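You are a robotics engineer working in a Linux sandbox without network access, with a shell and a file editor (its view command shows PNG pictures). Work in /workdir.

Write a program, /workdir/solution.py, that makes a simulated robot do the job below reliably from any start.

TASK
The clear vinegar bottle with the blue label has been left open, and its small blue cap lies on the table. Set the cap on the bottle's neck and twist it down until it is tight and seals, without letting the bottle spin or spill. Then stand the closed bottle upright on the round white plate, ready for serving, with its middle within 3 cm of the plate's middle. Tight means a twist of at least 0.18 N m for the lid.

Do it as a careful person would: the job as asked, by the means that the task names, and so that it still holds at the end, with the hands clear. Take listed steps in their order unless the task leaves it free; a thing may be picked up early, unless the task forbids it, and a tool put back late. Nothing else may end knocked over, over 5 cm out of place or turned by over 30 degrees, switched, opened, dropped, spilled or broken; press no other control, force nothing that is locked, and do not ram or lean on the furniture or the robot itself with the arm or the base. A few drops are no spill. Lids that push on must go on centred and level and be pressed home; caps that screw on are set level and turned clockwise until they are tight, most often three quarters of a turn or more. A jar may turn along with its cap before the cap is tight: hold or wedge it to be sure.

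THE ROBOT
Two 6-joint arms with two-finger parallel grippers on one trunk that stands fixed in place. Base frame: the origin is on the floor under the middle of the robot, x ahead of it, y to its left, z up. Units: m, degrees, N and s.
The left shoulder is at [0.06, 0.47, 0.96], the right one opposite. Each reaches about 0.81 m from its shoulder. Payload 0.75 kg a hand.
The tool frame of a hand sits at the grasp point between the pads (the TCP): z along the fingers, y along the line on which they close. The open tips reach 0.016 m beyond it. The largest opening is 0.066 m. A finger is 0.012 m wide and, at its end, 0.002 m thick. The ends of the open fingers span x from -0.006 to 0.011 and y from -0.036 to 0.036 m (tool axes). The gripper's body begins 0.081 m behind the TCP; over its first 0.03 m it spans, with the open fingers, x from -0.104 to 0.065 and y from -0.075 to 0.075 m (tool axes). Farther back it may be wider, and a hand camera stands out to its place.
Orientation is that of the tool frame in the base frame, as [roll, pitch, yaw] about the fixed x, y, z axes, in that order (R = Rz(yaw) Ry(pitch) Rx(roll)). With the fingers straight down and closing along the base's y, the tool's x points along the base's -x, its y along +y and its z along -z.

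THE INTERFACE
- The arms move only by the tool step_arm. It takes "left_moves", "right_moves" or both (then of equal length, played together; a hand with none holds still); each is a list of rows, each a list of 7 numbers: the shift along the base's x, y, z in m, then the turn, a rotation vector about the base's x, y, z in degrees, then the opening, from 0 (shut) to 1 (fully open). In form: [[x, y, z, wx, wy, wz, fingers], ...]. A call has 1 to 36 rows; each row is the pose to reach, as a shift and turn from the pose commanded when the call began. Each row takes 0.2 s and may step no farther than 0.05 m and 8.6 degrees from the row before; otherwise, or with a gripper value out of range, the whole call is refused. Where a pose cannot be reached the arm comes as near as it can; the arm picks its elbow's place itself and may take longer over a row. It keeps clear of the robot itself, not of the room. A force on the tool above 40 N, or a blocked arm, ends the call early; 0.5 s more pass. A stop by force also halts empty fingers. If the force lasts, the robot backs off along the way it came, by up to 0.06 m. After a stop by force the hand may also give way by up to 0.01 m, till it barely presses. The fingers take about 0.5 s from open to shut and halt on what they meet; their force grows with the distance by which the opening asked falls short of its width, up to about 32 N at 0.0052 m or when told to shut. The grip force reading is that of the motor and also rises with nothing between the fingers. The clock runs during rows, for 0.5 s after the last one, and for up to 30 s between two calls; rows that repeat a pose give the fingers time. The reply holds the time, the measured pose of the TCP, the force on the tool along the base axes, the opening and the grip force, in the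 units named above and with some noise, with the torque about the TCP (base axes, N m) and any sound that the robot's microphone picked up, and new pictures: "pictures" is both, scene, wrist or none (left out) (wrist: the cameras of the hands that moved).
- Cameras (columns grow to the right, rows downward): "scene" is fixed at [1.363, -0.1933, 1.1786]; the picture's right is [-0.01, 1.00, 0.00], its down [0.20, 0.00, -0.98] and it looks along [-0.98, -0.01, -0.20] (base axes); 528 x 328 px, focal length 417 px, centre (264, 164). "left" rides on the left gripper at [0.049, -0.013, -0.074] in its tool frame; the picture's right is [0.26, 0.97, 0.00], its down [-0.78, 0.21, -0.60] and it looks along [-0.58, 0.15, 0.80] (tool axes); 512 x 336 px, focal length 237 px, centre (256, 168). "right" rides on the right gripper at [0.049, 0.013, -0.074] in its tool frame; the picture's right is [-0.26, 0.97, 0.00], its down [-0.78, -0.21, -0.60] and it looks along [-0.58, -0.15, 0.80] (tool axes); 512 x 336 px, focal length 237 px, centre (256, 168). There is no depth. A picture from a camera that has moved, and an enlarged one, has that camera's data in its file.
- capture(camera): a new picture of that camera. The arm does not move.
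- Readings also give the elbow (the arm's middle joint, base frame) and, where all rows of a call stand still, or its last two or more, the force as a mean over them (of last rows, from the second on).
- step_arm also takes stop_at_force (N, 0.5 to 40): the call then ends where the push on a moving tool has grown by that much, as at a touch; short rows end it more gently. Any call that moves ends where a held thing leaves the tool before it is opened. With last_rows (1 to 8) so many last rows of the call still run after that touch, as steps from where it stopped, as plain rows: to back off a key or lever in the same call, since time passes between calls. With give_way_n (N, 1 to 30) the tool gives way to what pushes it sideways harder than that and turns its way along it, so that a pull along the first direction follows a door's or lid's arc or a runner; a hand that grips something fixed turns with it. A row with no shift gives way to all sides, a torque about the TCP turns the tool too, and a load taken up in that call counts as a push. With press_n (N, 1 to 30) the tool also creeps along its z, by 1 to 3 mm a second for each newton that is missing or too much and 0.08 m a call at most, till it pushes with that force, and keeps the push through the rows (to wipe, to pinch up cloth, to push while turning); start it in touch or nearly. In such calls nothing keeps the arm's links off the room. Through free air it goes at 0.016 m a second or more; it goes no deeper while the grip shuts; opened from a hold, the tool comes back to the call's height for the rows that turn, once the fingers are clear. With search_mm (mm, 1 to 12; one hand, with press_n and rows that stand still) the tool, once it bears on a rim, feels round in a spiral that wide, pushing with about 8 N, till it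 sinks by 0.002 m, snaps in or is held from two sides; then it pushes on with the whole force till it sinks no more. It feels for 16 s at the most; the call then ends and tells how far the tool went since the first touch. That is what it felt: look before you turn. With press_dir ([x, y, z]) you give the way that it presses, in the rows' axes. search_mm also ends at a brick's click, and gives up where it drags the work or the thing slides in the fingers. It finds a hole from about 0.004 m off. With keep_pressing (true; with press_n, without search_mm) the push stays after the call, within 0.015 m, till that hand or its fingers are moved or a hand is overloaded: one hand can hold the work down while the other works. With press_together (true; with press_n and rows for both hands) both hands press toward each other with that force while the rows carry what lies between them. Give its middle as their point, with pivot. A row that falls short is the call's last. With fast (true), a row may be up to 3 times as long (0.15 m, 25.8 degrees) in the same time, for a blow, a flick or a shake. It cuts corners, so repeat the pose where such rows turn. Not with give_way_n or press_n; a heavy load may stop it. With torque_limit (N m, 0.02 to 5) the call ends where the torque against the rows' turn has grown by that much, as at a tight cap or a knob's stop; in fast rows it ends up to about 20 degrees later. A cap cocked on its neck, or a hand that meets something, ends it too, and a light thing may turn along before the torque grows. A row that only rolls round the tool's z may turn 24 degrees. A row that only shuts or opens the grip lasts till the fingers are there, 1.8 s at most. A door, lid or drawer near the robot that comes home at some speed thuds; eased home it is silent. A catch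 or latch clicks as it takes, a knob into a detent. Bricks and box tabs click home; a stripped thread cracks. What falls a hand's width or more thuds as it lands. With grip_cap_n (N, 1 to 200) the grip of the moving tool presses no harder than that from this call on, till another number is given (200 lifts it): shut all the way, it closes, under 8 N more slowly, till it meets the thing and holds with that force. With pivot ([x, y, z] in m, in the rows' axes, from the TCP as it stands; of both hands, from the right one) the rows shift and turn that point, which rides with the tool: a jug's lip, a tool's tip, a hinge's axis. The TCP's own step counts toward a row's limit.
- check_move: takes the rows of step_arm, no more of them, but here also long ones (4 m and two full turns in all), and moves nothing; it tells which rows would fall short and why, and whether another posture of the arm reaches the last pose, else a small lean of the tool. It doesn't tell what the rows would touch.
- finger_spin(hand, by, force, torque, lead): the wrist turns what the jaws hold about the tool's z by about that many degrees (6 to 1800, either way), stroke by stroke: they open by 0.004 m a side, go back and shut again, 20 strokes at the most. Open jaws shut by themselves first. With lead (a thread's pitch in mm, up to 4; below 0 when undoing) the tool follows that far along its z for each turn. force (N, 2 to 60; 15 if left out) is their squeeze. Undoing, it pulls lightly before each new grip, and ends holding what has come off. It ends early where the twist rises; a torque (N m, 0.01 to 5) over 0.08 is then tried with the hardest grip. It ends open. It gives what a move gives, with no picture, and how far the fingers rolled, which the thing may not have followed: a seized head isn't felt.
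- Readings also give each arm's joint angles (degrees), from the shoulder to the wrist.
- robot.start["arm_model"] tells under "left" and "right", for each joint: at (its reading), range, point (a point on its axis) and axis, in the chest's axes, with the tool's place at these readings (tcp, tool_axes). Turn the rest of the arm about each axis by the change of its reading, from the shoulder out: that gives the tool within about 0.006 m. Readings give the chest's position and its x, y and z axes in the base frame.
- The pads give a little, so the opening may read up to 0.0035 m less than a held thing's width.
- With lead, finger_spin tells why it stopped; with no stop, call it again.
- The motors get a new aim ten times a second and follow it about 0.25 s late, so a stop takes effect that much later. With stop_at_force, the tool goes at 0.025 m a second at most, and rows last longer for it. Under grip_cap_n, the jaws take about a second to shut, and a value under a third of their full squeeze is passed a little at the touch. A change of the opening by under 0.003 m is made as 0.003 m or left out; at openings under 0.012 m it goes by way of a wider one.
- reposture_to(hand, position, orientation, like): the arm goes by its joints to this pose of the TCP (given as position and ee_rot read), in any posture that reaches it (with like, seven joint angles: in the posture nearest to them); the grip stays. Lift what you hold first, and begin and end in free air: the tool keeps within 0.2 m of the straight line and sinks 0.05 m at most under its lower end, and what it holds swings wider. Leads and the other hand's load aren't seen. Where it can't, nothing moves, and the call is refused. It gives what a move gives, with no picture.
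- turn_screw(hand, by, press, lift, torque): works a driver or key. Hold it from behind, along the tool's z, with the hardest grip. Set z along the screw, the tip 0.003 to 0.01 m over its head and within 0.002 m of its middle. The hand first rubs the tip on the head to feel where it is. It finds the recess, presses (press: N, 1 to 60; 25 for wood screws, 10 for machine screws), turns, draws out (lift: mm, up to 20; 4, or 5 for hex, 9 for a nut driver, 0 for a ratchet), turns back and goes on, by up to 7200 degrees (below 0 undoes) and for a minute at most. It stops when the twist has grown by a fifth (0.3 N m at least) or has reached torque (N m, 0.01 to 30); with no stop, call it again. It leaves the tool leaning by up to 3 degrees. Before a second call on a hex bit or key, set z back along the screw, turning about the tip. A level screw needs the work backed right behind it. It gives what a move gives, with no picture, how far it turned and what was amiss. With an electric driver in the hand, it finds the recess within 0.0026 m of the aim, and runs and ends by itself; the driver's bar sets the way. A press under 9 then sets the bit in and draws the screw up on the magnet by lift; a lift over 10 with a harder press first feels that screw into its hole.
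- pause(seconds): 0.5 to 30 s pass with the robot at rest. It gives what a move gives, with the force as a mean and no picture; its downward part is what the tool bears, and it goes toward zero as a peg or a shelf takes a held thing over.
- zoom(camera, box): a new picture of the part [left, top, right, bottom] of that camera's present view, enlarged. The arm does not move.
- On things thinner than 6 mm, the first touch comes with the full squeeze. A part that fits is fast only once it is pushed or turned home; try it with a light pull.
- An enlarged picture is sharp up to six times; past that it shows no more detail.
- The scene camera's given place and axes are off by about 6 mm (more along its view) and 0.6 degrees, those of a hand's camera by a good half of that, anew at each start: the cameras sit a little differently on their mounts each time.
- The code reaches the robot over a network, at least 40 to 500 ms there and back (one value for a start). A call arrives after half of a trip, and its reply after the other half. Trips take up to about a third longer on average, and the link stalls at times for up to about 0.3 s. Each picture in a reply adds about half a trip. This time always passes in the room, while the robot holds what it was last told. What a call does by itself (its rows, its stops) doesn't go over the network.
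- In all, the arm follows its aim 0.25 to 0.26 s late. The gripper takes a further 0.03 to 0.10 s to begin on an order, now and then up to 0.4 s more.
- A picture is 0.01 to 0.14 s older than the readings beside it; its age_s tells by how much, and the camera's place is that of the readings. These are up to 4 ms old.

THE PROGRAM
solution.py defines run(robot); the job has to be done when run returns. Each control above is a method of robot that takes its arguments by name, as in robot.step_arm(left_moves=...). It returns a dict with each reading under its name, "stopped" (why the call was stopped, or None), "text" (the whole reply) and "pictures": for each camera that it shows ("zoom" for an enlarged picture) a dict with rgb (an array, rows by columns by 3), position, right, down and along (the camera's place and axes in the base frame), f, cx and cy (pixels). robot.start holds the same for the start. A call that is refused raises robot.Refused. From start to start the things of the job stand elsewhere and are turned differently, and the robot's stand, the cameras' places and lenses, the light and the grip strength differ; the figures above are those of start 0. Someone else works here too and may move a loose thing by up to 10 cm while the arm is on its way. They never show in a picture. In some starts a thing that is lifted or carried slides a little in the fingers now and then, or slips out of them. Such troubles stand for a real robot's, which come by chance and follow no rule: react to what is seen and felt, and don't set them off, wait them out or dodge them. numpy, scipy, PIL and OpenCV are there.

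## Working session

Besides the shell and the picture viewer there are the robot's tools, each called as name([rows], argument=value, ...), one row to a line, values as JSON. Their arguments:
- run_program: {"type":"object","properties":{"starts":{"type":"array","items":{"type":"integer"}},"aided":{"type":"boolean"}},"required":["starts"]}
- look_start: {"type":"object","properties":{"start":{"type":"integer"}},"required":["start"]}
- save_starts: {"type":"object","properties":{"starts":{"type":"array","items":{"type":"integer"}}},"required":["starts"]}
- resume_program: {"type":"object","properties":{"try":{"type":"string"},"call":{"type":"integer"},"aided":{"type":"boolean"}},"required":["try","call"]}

Start 0 reads:
clock: 0.0
left_position: [0.2695, 0.1079, 1.1116]
left_ee_rot: [179.4, -0.3, 179.8]
left_contact_force: [-1.0, -0.7, 0.7]
left_torque: [0.07, 0.0, -0.03]
left_finger_gap: 0.066
left_grip_force: 0.1
left_joint angles: [59.9, 13.9, 0.0, 61.7, 0.0, 105.0, 59.8]
left_elbow: [0.1249, 0.3579, 1.2371]
right_position: [0.306, -0.7395, 1.0741]
right_ee_rot: [178.6, -1.5, 179.9]
right_contact_force: [-0.8, 0.4, 0.1]
right_torque: [-0.02, 0.0, 0.02]
right_finger_gap: 0.066
right_grip_force: 0.0
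right_joint angles: [-47.5, 2.5, 0.0, 84.3, -0.2, 95.3, -47.4]
right_elbow: [0.1091, -0.5239, 1.257]
chest position: [-0.0, -0.0001, 0.96]
chest axes: [[1.0, -0.0002, 0.0], [0.0002, 1.0, 0.0], [0.0, 0.0, 1.0]]
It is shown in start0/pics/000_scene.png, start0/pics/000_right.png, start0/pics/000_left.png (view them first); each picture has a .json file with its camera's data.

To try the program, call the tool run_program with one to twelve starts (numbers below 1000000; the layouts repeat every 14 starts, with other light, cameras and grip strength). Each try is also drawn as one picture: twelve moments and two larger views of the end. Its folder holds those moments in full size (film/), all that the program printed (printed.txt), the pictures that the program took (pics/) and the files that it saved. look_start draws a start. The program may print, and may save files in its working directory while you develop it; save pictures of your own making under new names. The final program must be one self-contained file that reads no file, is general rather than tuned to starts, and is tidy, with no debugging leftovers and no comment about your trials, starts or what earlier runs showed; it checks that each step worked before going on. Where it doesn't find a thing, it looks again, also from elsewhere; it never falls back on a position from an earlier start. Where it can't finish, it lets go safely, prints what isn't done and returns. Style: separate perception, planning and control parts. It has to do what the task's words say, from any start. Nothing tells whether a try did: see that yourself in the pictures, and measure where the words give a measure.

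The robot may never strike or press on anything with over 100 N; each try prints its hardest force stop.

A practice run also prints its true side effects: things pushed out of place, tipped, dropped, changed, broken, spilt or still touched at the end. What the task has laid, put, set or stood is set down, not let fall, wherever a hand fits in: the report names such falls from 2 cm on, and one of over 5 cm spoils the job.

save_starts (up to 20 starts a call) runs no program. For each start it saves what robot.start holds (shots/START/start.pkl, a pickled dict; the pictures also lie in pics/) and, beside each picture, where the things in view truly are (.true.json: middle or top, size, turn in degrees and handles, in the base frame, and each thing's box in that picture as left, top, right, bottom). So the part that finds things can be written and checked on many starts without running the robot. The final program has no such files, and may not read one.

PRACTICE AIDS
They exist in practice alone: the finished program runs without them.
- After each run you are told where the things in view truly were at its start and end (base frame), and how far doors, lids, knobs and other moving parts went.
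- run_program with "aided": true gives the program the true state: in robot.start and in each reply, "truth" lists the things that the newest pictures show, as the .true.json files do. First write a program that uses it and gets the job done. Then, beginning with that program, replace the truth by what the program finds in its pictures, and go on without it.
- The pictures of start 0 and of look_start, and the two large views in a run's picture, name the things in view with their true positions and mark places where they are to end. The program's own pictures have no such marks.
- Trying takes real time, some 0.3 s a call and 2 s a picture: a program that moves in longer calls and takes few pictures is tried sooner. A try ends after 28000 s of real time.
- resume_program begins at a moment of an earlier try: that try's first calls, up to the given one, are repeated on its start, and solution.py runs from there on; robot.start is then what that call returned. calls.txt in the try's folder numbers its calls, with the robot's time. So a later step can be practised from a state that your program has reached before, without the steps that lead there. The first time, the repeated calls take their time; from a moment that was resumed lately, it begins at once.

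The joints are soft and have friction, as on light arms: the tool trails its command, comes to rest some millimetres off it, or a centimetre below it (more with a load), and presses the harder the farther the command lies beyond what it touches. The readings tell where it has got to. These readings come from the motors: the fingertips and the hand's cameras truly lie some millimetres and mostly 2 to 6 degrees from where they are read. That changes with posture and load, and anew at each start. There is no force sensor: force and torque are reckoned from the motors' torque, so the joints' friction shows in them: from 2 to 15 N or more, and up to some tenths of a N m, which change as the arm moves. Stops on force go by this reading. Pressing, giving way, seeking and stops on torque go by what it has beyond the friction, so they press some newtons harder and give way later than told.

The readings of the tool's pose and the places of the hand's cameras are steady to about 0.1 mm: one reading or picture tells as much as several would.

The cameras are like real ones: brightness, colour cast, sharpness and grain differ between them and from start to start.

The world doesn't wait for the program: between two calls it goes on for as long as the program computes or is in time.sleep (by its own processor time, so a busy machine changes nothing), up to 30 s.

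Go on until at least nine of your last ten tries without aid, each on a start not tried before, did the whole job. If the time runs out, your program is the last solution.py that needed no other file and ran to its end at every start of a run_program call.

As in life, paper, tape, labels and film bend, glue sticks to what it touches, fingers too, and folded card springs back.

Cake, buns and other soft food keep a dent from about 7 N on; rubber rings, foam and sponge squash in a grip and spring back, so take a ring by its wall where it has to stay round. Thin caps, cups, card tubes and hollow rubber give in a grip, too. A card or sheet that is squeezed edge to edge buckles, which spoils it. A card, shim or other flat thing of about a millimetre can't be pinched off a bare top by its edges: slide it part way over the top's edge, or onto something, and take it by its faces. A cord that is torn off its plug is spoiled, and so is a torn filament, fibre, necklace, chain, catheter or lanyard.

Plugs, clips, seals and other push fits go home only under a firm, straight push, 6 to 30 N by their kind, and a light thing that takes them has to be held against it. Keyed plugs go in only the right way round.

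```bash
cd /workdir; ls -laR . | head -50; cat start0/pics/*.json; nproc; free -g; python3 -c "import numpy, scipy, cv2, PIL; print(numpy.__version__, scipy.__version__, cv2.__version__, PIL.__version__)"; python3 --version
```

```text
.:
total 16
drwxr-xr-x  4 agent agent 4096 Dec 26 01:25 .
drwxr-xr-x 22 root  root  4096 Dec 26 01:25 ..
drwxr-xr-x  2 agent agent 4096 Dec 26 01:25 pics
drwxr-xr-x  3 agent agent 4096 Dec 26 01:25 start0

./pics:
total 8
drwxr-xr-x 2 agent agent 4096 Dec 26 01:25 .
drwxr-xr-x 4 agent agent 4096 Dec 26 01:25 ..

./start0:
total 12
drwxr-xr-x 3 agent agent 4096 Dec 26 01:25 .
drwxr-xr-x 4 agent agent 4096 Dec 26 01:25 ..
drwxr-xr-x 2 agent agent 4096 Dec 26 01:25 pics

./start0/pics:
total 848
drwxr-xr-x 2 agent agent   4096 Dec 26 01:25 .
drwxr-xr-x 3 agent agent   4096 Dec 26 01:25 ..
-rw-r--r-- 1 agent agent    197 Jan  1  1970 000_left.json
-rw-r--r-- 1 agent agent 347129 Jan  1  1970 000_left.png
-rw-r--r-- 1 agent agent    199 Jan  1  1970 000_right.json
-rw-r--r-- 1 agent agent 257991 Jan  1  1970 000_right.png
-rw-r--r-- 1 agent agent    194 Jan  1  1970 000_scene.json
-rw-r--r-- 1 agent agent 241445 Jan  1  1970 000_scene.png
{"position": [0.2214, 0.095, 1.1858], "right": [-0.2549, 0.9669, 0.0106], "down": [0.7787, 0.1987, 0.5951], "along": [0.5733, 0.1598, -0.8036], "f": 236.7, "cx": 256.0, "cy": 168.0, "age_s": 0.026}{"position": [0.2596, -0.729, 1.1492], "right": [0.2565, 0.9664, 0.0177], "down": [0.7903, -0.2202, 0.5716], "along": [0.5563, -0.1326, -0.8203], "f": 236.7, "cx": 256.0, "cy": 168.0, "age_s": 0.017}{"position": [1.363, -0.1933, 1.1786], "right": [-0.0069, 1.0, 0.0], "down": [0.1968, 0.0013, -0.9804], "along": [-0.9804, -0.0067, -0.1968], "f": 416.6, "cx": 264.0, "cy": 164.0, "age_s": 0.09}2
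               total        used        free      shared  buff/cache   available
Mem:               3           0           3           0           0           3
Swap:              0           0           0
2.3.5 1.16.1 4.12.0 12.3.0
Python 3.13.15
```

View /workdir/start0/pics/000_scene.png

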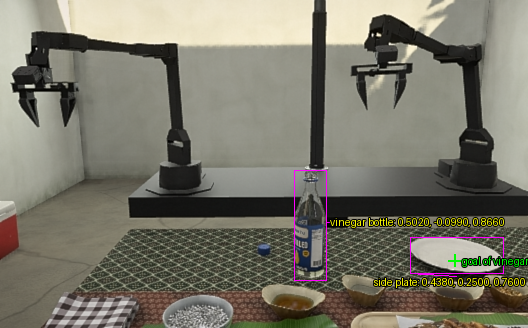

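View /workdir/start0/pics/000_right.png

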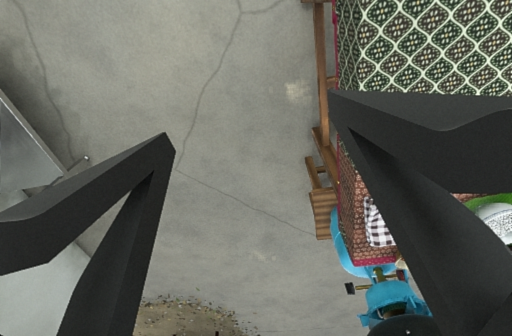

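View /workdir/start0/pics/000_left.png

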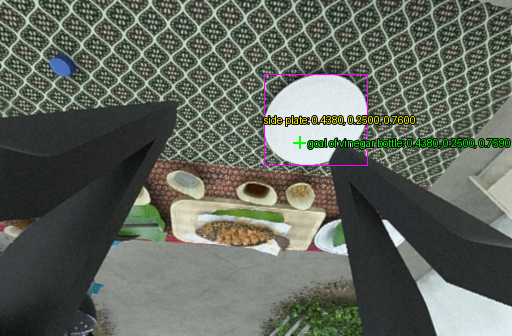

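save_starts(starts=[0,1,2,3,4,5,6,7,8,9,10,11,12,13,14,15,16,17,18,19])

```text
shots/0: start.pkl, pics/000_scene.true.json, pics/000_right.true.json, pics/000_left.true.json
shots/1: start.pkl, pics/000_scene.true.json, pics/000_right.true.json, pics/000_left.true.json
shots/2: start.pkl, pics/000_scene.true.json, pics/000_right.true.json, pics/000_left.true.json
shots/3: start.pkl, pics/000_scene.true.json, pics/000_right.true.json, pics/000_left.true.json
shots/4: start.pkl, pics/000_scene.true.json, pics/000_right.true.json, pics/000_left.true.json
shots/5: start.pkl, pics/000_scene.true.json, pics/000_right.true.json, pics/000_left.true.json
shots/6: start.pkl, pics/000_scene.true.json, pics/000_right.true.json, pics/000_left.true.json
shots/7: start.pkl, pics/000_scene.true.json, pics/000_right.true.json, pics/000_left.true.json
shots/8: start.pkl, pics/000_scene.true.json, pics/000_right.true.json, pics/000_left.true.json
shots/9: start.pkl, pics/000_scene.true.json, pics/000_right.true.json, pics/000_left.true.json
shots/10: start.pkl, pics/000_scene.true.json, pics/000_right.true.json, pics/000_left.true.json
shots/11: start.pkl, pics/000_scene.true.json, pics/000_right.true.json, pics/000_left.true.json
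shots/12: start.pkl, pics/000_scene.true.json, pics/000_right.true.json, pics/000_left.true.json
shots/13: start.pkl, pics/000_scene.true.json, pics/000_right.true.json, pics/000_left.true.json
shots/14: start.pkl, pics/000_scene.true.json, pics/000_right.true.json, pics/000_left.true.json
shots/15: start.pkl, pics/000_scene.true.json, pics/000_right.true.json, pics/000_left.true.json
shots/16: start.pkl, pics/000_scene.true.json, pics/000_right.true.json, pics/000_left.true.json
shots/17: start.pkl, pics/000_scene.true.json, pics/000_right.true.json, pics/000_left.true.json
shots/18: start.pkl, pics/000_scene.true.json, pics/000_right.true.json, pics/000_left.true.json
shots/19: start.pkl, pics/000_scene.true.json, pics/000_right.true.json, pics/000_left.true.json
```

```bash
cd /workdir; ls shots/0/pics; for c in scene left right; do cat shots/0/pics/000_$c.true.json; echo; done; python3 -c "
import pickle, numpy as np
s=pickle.load(open('shots/0/start.pkl','rb'))
for k,v in s.items():
    if k=='pictures':
        for c,p in v.items(): print(c,{a:(b if a!='rgb' else b.shape) for a,b in p.items()})
    else: print(repr(k),':',v)
"
```

```text
000_left.json
000_left.png
000_left.true.json
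000_right.json
000_right.png
000_right.true.json
000_scene.json
000_scene.png
000_scene.true.json
{"time_s": 0.0, "things": [{"name": "vinegar bottle", "centre": [0.502, -0.099, 0.866], "size": [0.066, 0.066, 0.233], "yaw": 27.0, "tilt": 0, "foot_top_z": [0.75, 0.983], "box": [294, 170, 326, 280]}, {"name": "side plate", "centre": [0.438, 0.25, 0.76], "size": [0.2, 0.197, 0.02], "yaw": 90.0, "tilt": 0, "foot_top_z": [0.75, 0.77], "box": [410, 237, 503, 273]}]}
{"time_s": 0.0, "things": [{"name": "vinegar bottle", "centre": [0.502, -0.099, 0.866], "size": [0.066, 0.066, 0.233], "yaw": 27.0, "tilt": 0, "foot_top_z": [0.75, 0.983]}, {"name": "side plate", "centre": [0.438, 0.25, 0.76], "size": [0.2, 0.197, 0.02], "yaw": 90.0, "tilt": 0, "foot_top_z": [0.75, 0.77], "box": [264, 74, 367, 165]}]}
{"time_s": 0.0, "things": [{"name": "vinegar bottle", "centre": [0.502, -0.099, 0.866], "size": [0.066, 0.066, 0.233], "yaw": 27.0, "tilt": 0, "foot_top_z": [0.75, 0.983]}, {"name": "side plate", "centre": [0.438, 0.25, 0.76], "size": [0.2, 0.197, 0.02], "yaw": 90.0, "tilt": 0, "foot_top_z": [0.75, 0.77]}]}
'stopped' : None
'text' : clock: 0.0
left_position: [0.2695, 0.1079, 1.1116]
left_ee_rot: [179.4, -0.3, 179.8]
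left_contact_force: [-1.0, -0.7, 0.7]
left_torque: [0.07, 0.0, -0.03]
left_finger_gap: 0.066
left_grip_force: 0.1
left_joint angles: [59.9, 13.9, 0.0, 61.7, 0.0, 105.0, 59.8]
left_elbow: [0.1249, 0.3579, 1.2371]
right_position: [0.306, -0.7395, 1.0741]
right_ee_rot: [178.6, -1.5, 179.9]
right_contact_force: [-0.8, 0.4, 0.1]
right_torque: [-0.02, 0.0, 0.02]
right_finger_gap: 0.066
right_grip_force: 0.0
right_joint angles: [-47.5, 2.5, 0.0, 84.3, -0.2, 95.3, -47.4]
right_elbow: [0.1091, -0.5239, 1.257]
chest position: [-0.0, -0.0001, 0.96]
chest axes: [[1.0, -0.0002, 0.0], [0.0002, 1.0, 0.0], [0.0, 0.0, 1.0]]
'clock' : 0.0
'left_position' : [0.2695, 0.1079, 1.1116]
'left_ee_rot' : [179.4, -0.3, 179.8]
'left_contact_force' : [-1.0, -0.7, 0.7]
'left_torque' : [0.07, 0.0, -0.03]
'left_finger_gap' : 0.066
'left_grip_force' : 0.1
'left_joint angles' : [59.9, 13.9, 0.0, 61.7, 0.0, 105.0, 59.8]
'left_elbow' : [0.1249, 0.3579, 1.2371]
'right_position' : [0.306, -0.7395, 1.0741]
'right_ee_rot' : [178.6, -1.5, 179.9]
'right_contact_force' : [-0.8, 0.4, 0.1]
'right_torque' : [-0.02, 0.0, 0.02]
'right_finger_gap' : 0.066
'right_grip_force' : 0.0
'right_joint angles' : [-47.5, 2.5, 0.0, 84.3, -0.2, 95.3, -47.4]
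'right_elbow' : [0.1091, -0.5239, 1.257]
'chest position' : [-0.0, -0.0001, 0.96]
'chest axes' : [[1.0, -0.0002, 0.0], [0.0002, 1.0, 0.0], [0.0, 0.0, 1.0]]
scene {'position': array([ 1.363 , -0.1933,  1.1786]), 'right': array([-0.0069,  1.    ,  0.    ]), 'down': array([ 0.1968,  0.0013, -0.9804]), 'along': array([-0.9804, -0.0067, -0.1968]), 'f': 416.6, 'cx': 264.0, 'cy': 164.0, 'age_s': 0.09, 'rgb': (328, 528, 3)}
right {'position': array([ 0.2596, -0.729 ,  1.1492]), 'right': array([0.2565, 0.9664, 0.0177]), 'down': array([ 0.7903, -0.2202,  0.5716]), 'along': array([ 0.5563, -0.1326, -0.8203]), 'f': 236.7, 'cx': 256.0, 'cy': 168.0, 'age_s': 0.017, 'rgb': (336, 512, 3)}
left {'position': array([0.2214, 0.095 , 1.1858]), 'right': array([-0.2549,  0.9669,  0.0106]), 'down': array([0.7787, 0.1987, 0.5951]), 'along': array([ 0.5733,  0.1598, -0.8036]), 'f': 236.7, 'cx': 256.0, 'cy': 168.0, 'age_s': 0.026, 'rgb': (336, 512, 3)}
'arm_model' : {'left': {'at': [59.95, 13.91, 0.0, 61.72, 0.04, 105.04, 59.75], 'range': [[-175.0, 175.0], [-104.0, 70.0], [0.0, 0.0], [2.0, 178.0], [-175.0, 175.0], [-105.0, 126.0], [-175.0, 175.0]], 'point': [[0.06, 0.47, -0.0481], [0.06, 0.47, 0.0], [0.06, 0.47, 0.0], [0.1251, 0.3575, 0.2769], [0.2221, 0.1898, 0.3265], [0.2706, 0.106, 0.3513], [0.2699, 0.107, 0.2466]], 'axis': [[0.0, 0.0, -1.0], [0.8656, 0.5008, 0.0], [0.0, 0.0, 0.0], [0.8656, 0.5008, 0.0], [-0.4851, 0.8385, -0.2482], [0.8656, 0.5007, -0.0006], [0.0064, -0.0099, 0.9999]], 'slides': [False, False, False, False, False, False, False], 'tcp': [0.2694, 0.108, 0.1516], 'tool_axes': [[-1.0, 0.0028, 0.0057], [0.0028, 0.9999, 0.0098], [-0.0056, 0.0099, -0.9999]]}, 'right': {'at': [-47.5, 2.52, 0.0, 84.29, -0.17, 95.29, -47.44], 'range': [[-175.0, 175.0], [-104.0, 70.0], [0.0, 0.0], [2.0, 178.0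], [-175.0, 175.0], [-105.0, 126.0], [-175.0, 175.0]], 'point': [[0.06, -0.47, -0.048], [0.06, -0.47, 0.0], [0.06, -0.47, 0.0], [0.1091, -0.5236, 0.2971], [0.244, -0.6708, 0.3082], [0.3115, -0.7444, 0.3138], [0.3087, -0.7418, 0.2091]], 'axis': [[0.0, 0.0, 1.0], [0.7373, 0.6756, 0.0], [0.0, 0.0, 0.0], [0.7373, 0.6756, 0.0], [0.6746, -0.7361, 0.0556], [0.7374, 0.6755, -0.0029], [-0.027, 0.0251, -0.9993]], 'slides': [False, False, False, False, False, False, False], 'tcp': [0.3062, -0.7394, 0.1142], 'tool_axes': [[-0.9997, 0.0017, 0.0262], [0.0023, 0.9997, 0.0251], [-0.0262, 0.0251, -0.9993]]}}
```

```bash
cd /workdir; mkdir -p view; cat > sheet.py <<'E'
import sys, numpy as np
from PIL import Image, ImageDraw
def sheet(files,out,cols=3,labels=None,scale=1):
    ims=[Image.open(f).convert('RGB') if isinstance(f,str) else Image.fromarray(f) for f in files]
    if scale!=1: ims=[i.resize((int(i.width*scale),int(i.height*scale)),Image.LANCZOS) for i in ims]
    w=max(i.width for i in ims);h=max(i.height for i in ims)
    rows=(len(ims)+cols-1)//cols
    S=Image.new('RGB',(w*cols,h*rows))
    d=ImageDraw.Draw(S)
    for k,i in enumerate(ims):
        S.paste(i,((k%cols)*w,(k//cols)*h))
        if labels: 
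            d.rectangle([(k%cols)*w,(k//cols)*h,(k%cols)*w+6*len(str(labels[k]))+4,(k//cols)*h+12],fill=(0,0,0))
            d.text(((k%cols)*w+2,(k//cols)*h),str(labels[k]),fill=(255,255,0))
    S.save(out)
if __name__=='__main__':
    sheet(sys.argv[3:],sys.argv[1],int(sys.argv[2]),labels=[f[-30:] for f in sys.argv[3:]])
E
python3 -c "
from sheet import sheet
sheet([f'shots/{i}/pics/000_scene.png' for i in range(12)],'view/a.png',3,list(range(12)))
sheet([f'shots/{i}/pics/000_scene.png' for i in range(12,20)],'view/b.png',3,list(range(12,20)))
"
```

```text
(no output)
```

View /workdir/view/a.png

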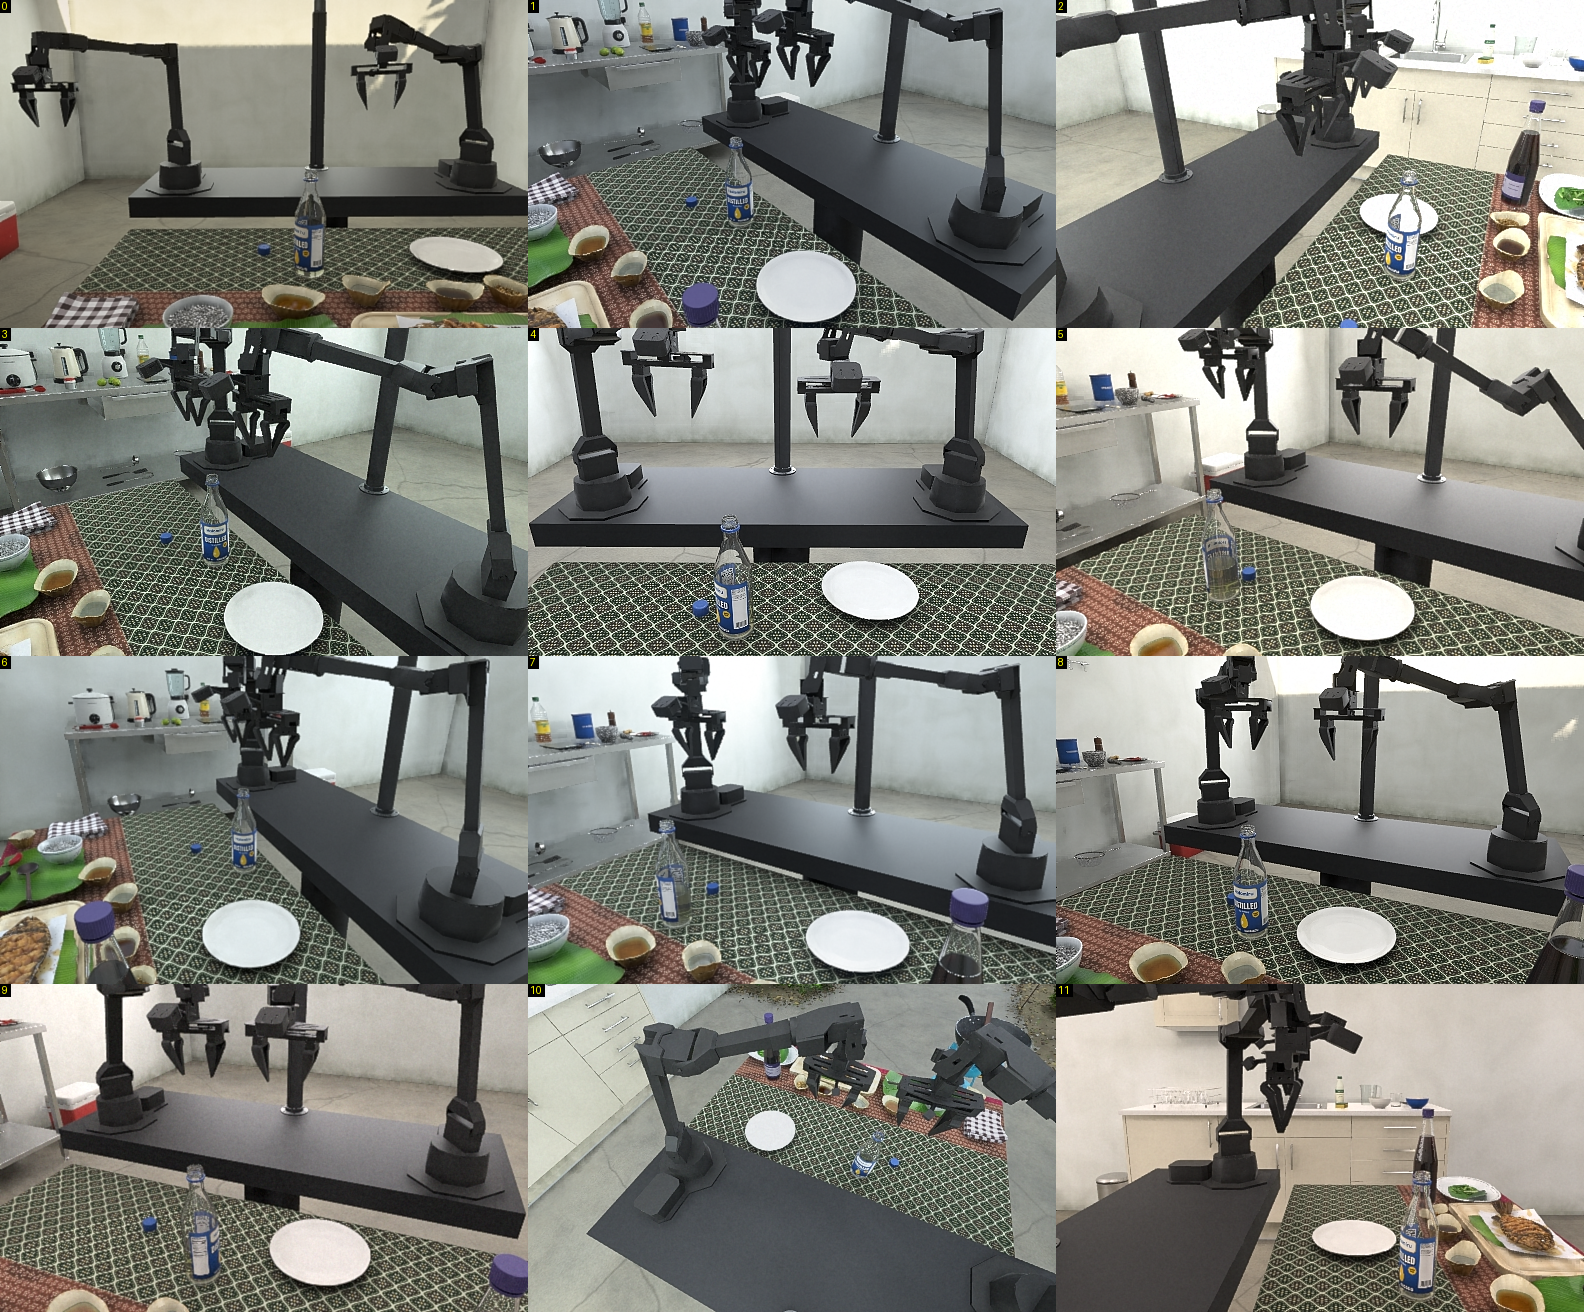

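View /workdir/view/b.png

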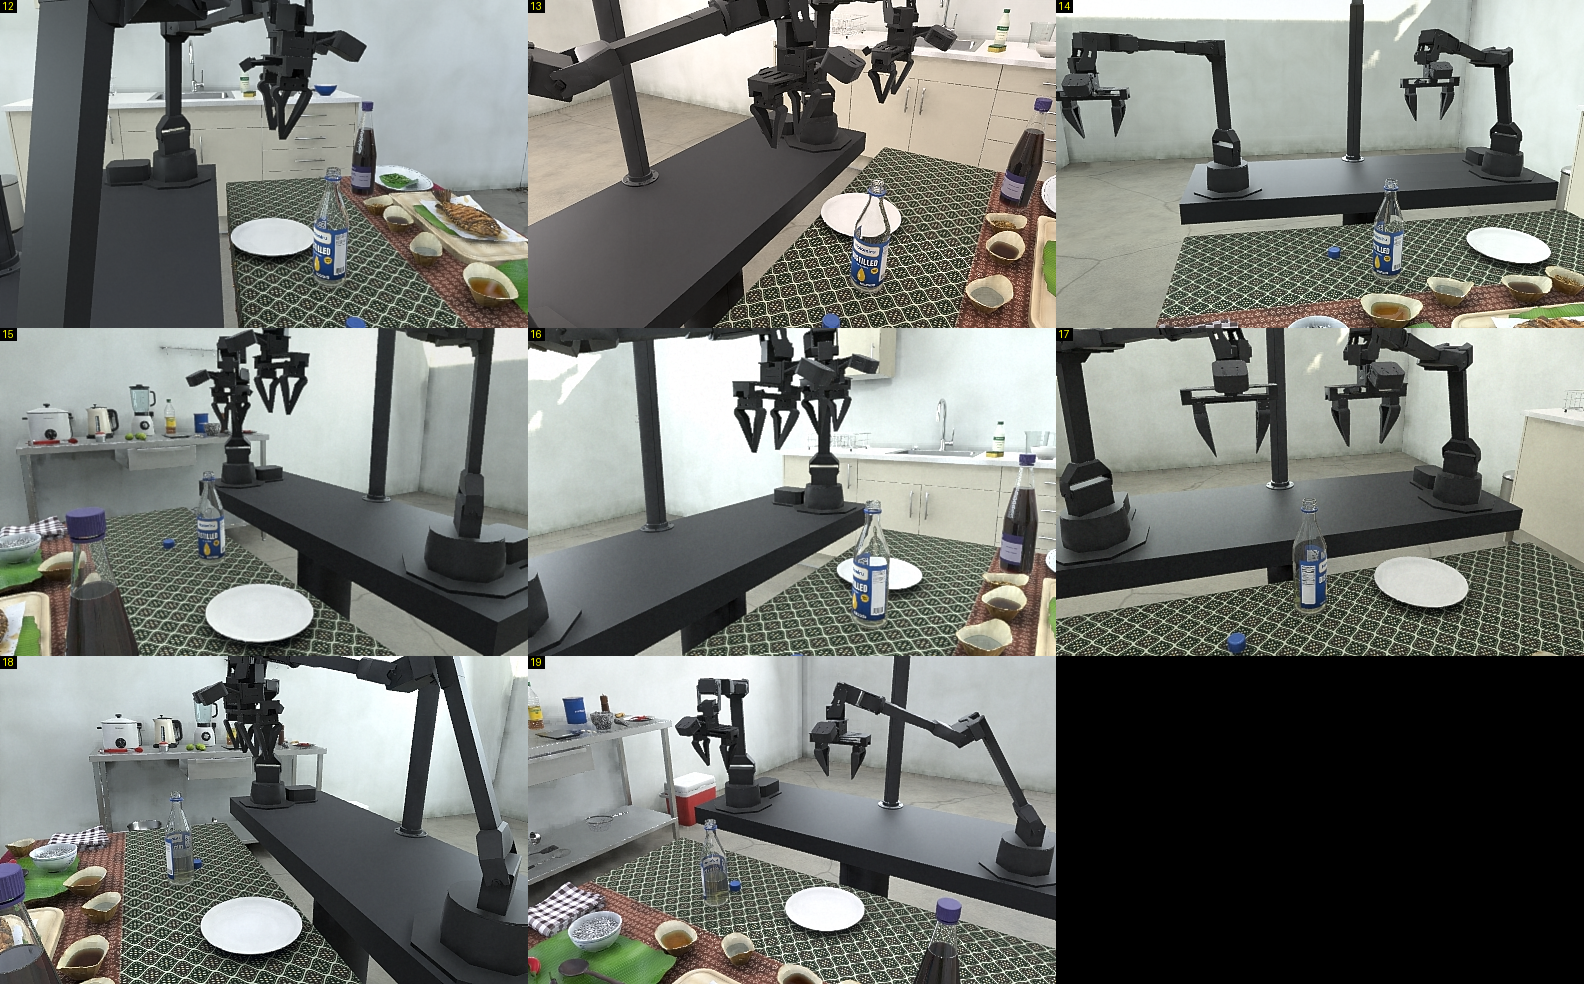

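```bash
cd /workdir; python3 -c "
import pickle, json, numpy as np
for i in range(20):
    s=pickle.load(open(f'shots/{i}/start.pkl','rb'))
    t=json.load(open(f'shots/{i}/pics/000_scene.true.json'))
    p=s['pictures']['scene']
    print(i,[(x['name'][:6],x['centre'],x['size'],x['yaw']) for x in t['things']])
    print('    ',s['left_position'],s['right_position'],s['chest position'],p['position'],p['along'],p['f'],s['pictures']['left']['f'],s['arm_model']['left']['point'][1])
"
```

```text
0 [('vinega', [0.502, -0.099, 0.866], [0.066, 0.066, 0.233], 27.0), ('side p', [0.438, 0.25, 0.76], [0.2, 0.197, 0.02], 90.0)]
     [0.2695, 0.1079, 1.1116] [0.306, -0.7395, 1.0741] [-0.0, -0.0001, 0.96] [ 1.363  -0.1933  1.1786] [-0.9804 -0.0067 -0.1968] 416.6 236.7 [0.06, 0.47, 0.0]
1 [('vinega', [0.375, 0.007, 0.866], [0.066, 0.066, 0.233], 137.0), ('side p', [0.401, 0.299, 0.76], [0.2, 0.197, 0.02], -30.0), ('lid', [0.44, -0.15, 0.759], [0.032, 0.032, 0.018], -90.0)]
     [0.2658, 0.1173, 1.1313] [0.2758, -0.0898, 1.0891] [0.0, 0.0001, 0.9601] [0.7922 0.7427 1.3199] [-0.5632 -0.7104 -0.422 ] 381.9 236.7 [0.06, 0.47, 0.0]
2 [('vinega', [0.425, -0.003, 0.866], [0.066, 0.066, 0.233], -37.0), ('side p', [0.366, 0.193, 0.76], [0.2, 0.197, 0.02], 160.0), ('lid', [0.39, -0.2, 0.759], [0.032, 0.032, 0.018], -90.0)]
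     [0.2668, 0.1142, 1.0886] [0.31, -0.1718, 1.0896] [0.0002, -0.0001, 0.9598] [ 0.5634 -0.6505  1.2895] [-0.3972  0.8186 -0.4149] 372.6 236.7 [0.06, 0.47, 0.0]
3 [('vinega', [0.317, -0.046, 0.866], [0.066, 0.066, 0.233], 156.0), ('side p', [0.318, 0.205, 0.76], [0.2, 0.197, 0.02], 99.0), ('lid', [0.39, -0.2, 0.759], [0.032, 0.032, 0.018], -90.0)]
     [0.2758, 0.0905, 1.0887] [0.3075, -0.1763, 1.09] [-0.0001, 0.0, 0.9599] [0.6616 0.6551 1.3157] [-0.5147 -0.739  -0.4347] 368.8 236.7 [0.06, 0.47, 0.0]
4 [('vinega', [0.44, -0.073, 0.866], [0.066, 0.066, 0.233], 28.0), ('side p', [0.336, 0.193, 0.76], [0.2, 0.197, 0.02], -87.0), ('lid', [0.39, -0.15, 0.759], [0.032, 0.032, 0.018], -90.0)]
     [0.2687, 0.1084, 1.0888] [0.3015, -0.1864, 1.1368] [0.0001, -0.0, 0.96] [1.0143 0.0263 1.2744] [-0.9228 -0.002  -0.3854] 393.0 236.7 [0.06, 0.47, 0.0]
5 [('vinega', [0.518, -0.2, 0.866], [0.066, 0.066, 0.233], -31.0), ('side p', [0.416, 0.072, 0.76], [0.2, 0.197, 0.02], 40.0), ('lid', [0.44, -0.2, 0.759], [0.032, 0.032, 0.018], -90.0)]
     [0.2903, 0.0204, 1.0869] [0.3392, -0.306, 1.1396] [-0.0, 0.0001, 0.9598] [1.0114 0.3522 1.257 ] [-0.788  -0.5094 -0.3456] 398.4 236.7 [0.06, 0.47, 0.0]
6 [('vinega', [0.293, 0.005, 0.866], [0.066, 0.066, 0.233], 153.0), ('side p', [0.384, 0.265, 0.76], [0.2, 0.197, 0.02], -18.0), ('lid', [0.39, -0.15, 0.759], [0.032, 0.032, 0.018], -90.0)]
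     [0.2634, 0.122, 1.0893] [0.2684, -0.1103, 1.0893] [0.0001, 0.0001, 0.9601] [0.6082 0.7915 1.2661] [-0.3936 -0.8314 -0.3923] 345.7 236.7 [0.06, 0.47, 0.0]
7 [('vinega', [0.48, -0.12, 0.866], [0.066, 0.066, 0.233], 29.0), ('side p', [0.347, 0.247, 0.76], [0.2, 0.197, 0.02], -42.0), ('lid', [0.34, -0.15, 0.759], [0.032, 0.032, 0.018], -90.0), ('water ', [0.568, 0.047, 0.774], [0.096, 0.059, 0.048], -122.0)]
     [0.2676, 0.1119, 1.0893] [0.2973, -0.193, 1.0896] [-0.0001, -0.0, 0.9599] [0.9754 0.5171 1.2427] [-0.785  -0.5303 -0.3203] 406.3 236.7 [0.06, 0.47, 0.0]
8 [('vinega', [0.48, -0.032, 0.866], [0.066, 0.066, 0.233], 97.0), ('side p', [0.422, 0.155, 0.76], [0.2, 0.197, 0.02], 12.0), ('lid', [0.39, -0.15, 0.759], [0.032, 0.032, 0.018], -90.0)]
     [0.275, 0.0931, 1.1097] [0.3079, -0.1748, 1.1327] [-0.0, 0.0, 0.96] [1.0127 0.3615 1.1766] [-0.8765 -0.4019 -0.265 ] 355.7 236.7 [0.06, 0.47, 0.0]
9 [('vinega', [0.479, 0.032, 0.866], [0.066, 0.066, 0.233], -158.0), ('side p', [0.35, 0.226, 0.76], [0.2, 0.197, 0.02], 127.0), ('lid', [0.39, -0.15, 0.759], [0.032, 0.032, 0.018], -90.0)]
     [0.2651, 0.1186, 1.0895] [0.2795, -0.0778, 1.0881] [0.0001, -0.0001, 0.96] [1.0104 0.3593 1.3219] [-0.8413 -0.3211 -0.4348] 417.2 236.7 [0.06, 0.47, 0.0]
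10 [('vinega', [0.309, -0.043, 0.866], [0.066, 0.066, 0.233], -105.0), ('side p', [0.334, 0.332, 0.76], [0.2, 0.197, 0.02], -148.0), ('lid', [0.39, -0.15, 0.759], [0.032, 0.032, 0.018], -90.0)]
     [0.2687, 0.1104, 1.0893] [0.2724, -0.1002, 1.0881] [0.0, 0.0001, 0.9599] [-0.1401  0.0303  1.4886] [ 0.4998  0.226  -0.8361] 226.5 236.7 [0.06, 0.47, 0.0]
11 [('vinega', [0.506, 0.01, 0.866], [0.066, 0.066, 0.233], -72.0), ('side p', [0.401, 0.219, 0.76], [0.2, 0.197, 0.02], -61.0), ('lid', [0.39, -0.1, 0.759], [0.032, 0.032, 0.018], -90.0)]
     [0.2603, 0.1293, 1.1302] [0.2791, -0.0781, 1.0884] [-0.0, 0.0001, 0.9602] [ 0.3456 -0.6596  1.1579] [-0.0284  0.9771 -0.2111] 390.9 236.7 [0.06, 0.47, 0.0]
12 [('vinega', [0.392, 0.006, 0.866], [0.066, 0.066, 0.233], -66.0), ('side p', [0.304, 0.182, 0.76], [0.2, 0.197, 0.02], -171.0), ('lid', [0.39, -0.15, 0.759], [0.032, 0.032, 0.018], -90.0), ('cap', [0.637, 0.471, 1.034], [0.034, 0.034, 0.02], -90.0)]
     [0.3114, 0.1694, 1.0895] [0.2725, -0.0984, 1.0886] [-0.0001, -0.0002, 0.9599] [ 0.1714 -0.686   1.201 ] [ 0.1164  0.9557 -0.2703] 399.3 236.7 [0.06, 0.47, 0.0]
13 [('vinega', [0.404, 0.036, 0.866], [0.066, 0.066, 0.233], -3.0), ('side p', [0.309, 0.237, 0.76], [0.2, 0.197, 0.02], -10.0), ('lid', [0.39, -0.1, 0.759], [0.032, 0.032, 0.018], -90.0), ('cap', [0.637, 0.521, 1.034], [0.034, 0.034, 0.02], -90.0), ('tamari', [0.633, 0.262, 0.772], [0.104, 0.064, 0.044], -104.0), ('water ', [0.618, 0.097, 0.774], [0.096, 0.059, 0.048], -122.0), ('garlic', [0.625, 0.37, 0.77], [0.096, 0.059, 0.041], 28.0)]
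     [0.3446, 0.2372, 1.0898] [0.2818, -0.0684, 1.0881] [0.0, 0.0002, 0.9599] [ 0.5765 -0.5455  1.3142] [-0.4576  0.7667 -0.4502] 385.3 236.7 [0.06, 0.47, 0.0]
14 [('vinega', [0.502, -0.099, 0.866], [0.066, 0.066, 0.233], 27.0), ('side p', [0.438, 0.25, 0.76], [0.2, 0.197, 0.02], 90.0), ('lid', [0.39, -0.2, 0.759], [0.032, 0.032, 0.018], -90.0)]
     [0.2783, 0.0827, 1.0883] [0.3061, -0.7394, 1.0741] [0.0001, -0.0001, 0.9601] [ 1.3216 -0.4093  1.2627] [-0.9494  0.1582 -0.2712] 411.0 236.7 [0.06, 0.47, 0.0]
15 [('vinega', [0.375, 0.007, 0.866], [0.066, 0.066, 0.233], 137.0), ('side p', [0.401, 0.299, 0.76], [0.2, 0.197, 0.02], -30.0), ('lid', [0.44, -0.15, 0.759], [0.032, 0.032, 0.018], -90.0)]
     [0.2955, 0.1958, 1.1381] [0.2805, -0.0741, 1.0886] [-0.0, 0.0, 0.9598] [0.7102 0.8538 1.1437] [-0.4857 -0.8428 -0.2319] 380.8 236.7 [0.06, 0.47, 0.0]
16 [('vinega', [0.425, -0.003, 0.866], [0.066, 0.066, 0.233], -37.0), ('side p', [0.366, 0.193, 0.76], [0.2, 0.197, 0.02], 160.0), ('lid', [0.39, -0.2, 0.759], [0.032, 0.032, 0.018], -90.0)]
     [0.2732, 0.0979, 1.1172] [0.2712, -0.1035, 1.0888] [-0.0001, 0.0002, 0.9599] [ 0.68   -0.6465  1.1285] [-0.5444  0.819  -0.1814] 377.9 236.7 [0.06, 0.47, 0.0]
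17 [('vinega', [0.317, -0.046, 0.866], [0.066, 0.066, 0.233], 156.0), ('side p', [0.318, 0.205, 0.76], [0.2, 0.197, 0.02], 99.0), ('lid', [0.39, -0.2, 0.759], [0.032, 0.032, 0.018], -90.0)]
     [0.2794, 0.0777, 1.0886] [0.3069, -0.1768, 1.09] [0.0, -0.0002, 0.96] [ 0.954  -0.2187  1.2422] [-0.898   0.2841 -0.3361] 386.0 236.7 [0.06, 0.47, 0.0]
18 [('vinega', [0.44, -0.073, 0.866], [0.066, 0.066, 0.233], 28.0), ('side p', [0.336, 0.193, 0.76], [0.2, 0.197, 0.02], -87.0), ('lid', [0.39, -0.15, 0.759], [0.032, 0.032, 0.018], -90.0)]
     [0.2809, 0.0728, 1.0885] [0.2699, -0.106, 1.0898] [-0.0, 0.0001, 0.96] [0.5216 0.7821 1.1723] [-0.3223 -0.9062 -0.2738] 360.8 236.7 [0.06, 0.47, 0.0]
19 [('vinega', [0.518, -0.2, 0.866], [0.066, 0.066, 0.233], -31.0), ('side p', [0.416, 0.072, 0.76], [0.2, 0.197, 0.02], 40.0), ('lid', [0.44, -0.2, 0.759], [0.032, 0.032, 0.018], -90.0)]
     [0.2884, 0.0371, 1.0873] [0.3859, -0.2827, 1.0896] [0.0, 0.0, 0.9599] [1.2718 0.5321 1.4042] [-0.7762 -0.5088 -0.3724] 450.6 236.7 [0.06, 0.47, 0.0]
```

```bash
cd /workdir; python3 -c "
from sheet import sheet
sheet([f'shots/{i}/pics/000_{c}.png' for i in range(1,7) for c in ('left','right')],'view/a.png',4,[f'{i}{c}' for i in range(1,7) for c in ('left','right')],scale=0.9)
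from PIL import Image
import json
import numpy as np
L=[]
for i in (4,8,12,13,5,9):
    t=json.load(open(f'shots/{i}/pics/000_scene.true.json'))['things'][0]['box']
    cx,cy=(t[0]+t[2])//2,(t[1]+t[3])//2
    L.append(np.array(Image.open(f'shots/{i}/pics/000_scene.png').convert('RGB').crop((cx-35,cy-70,cx+35,cy+70)).resize((280,560),Image.LANCZOS)))
sheet(L,'view/b.png',6)
"
```

```text
(no output)
```

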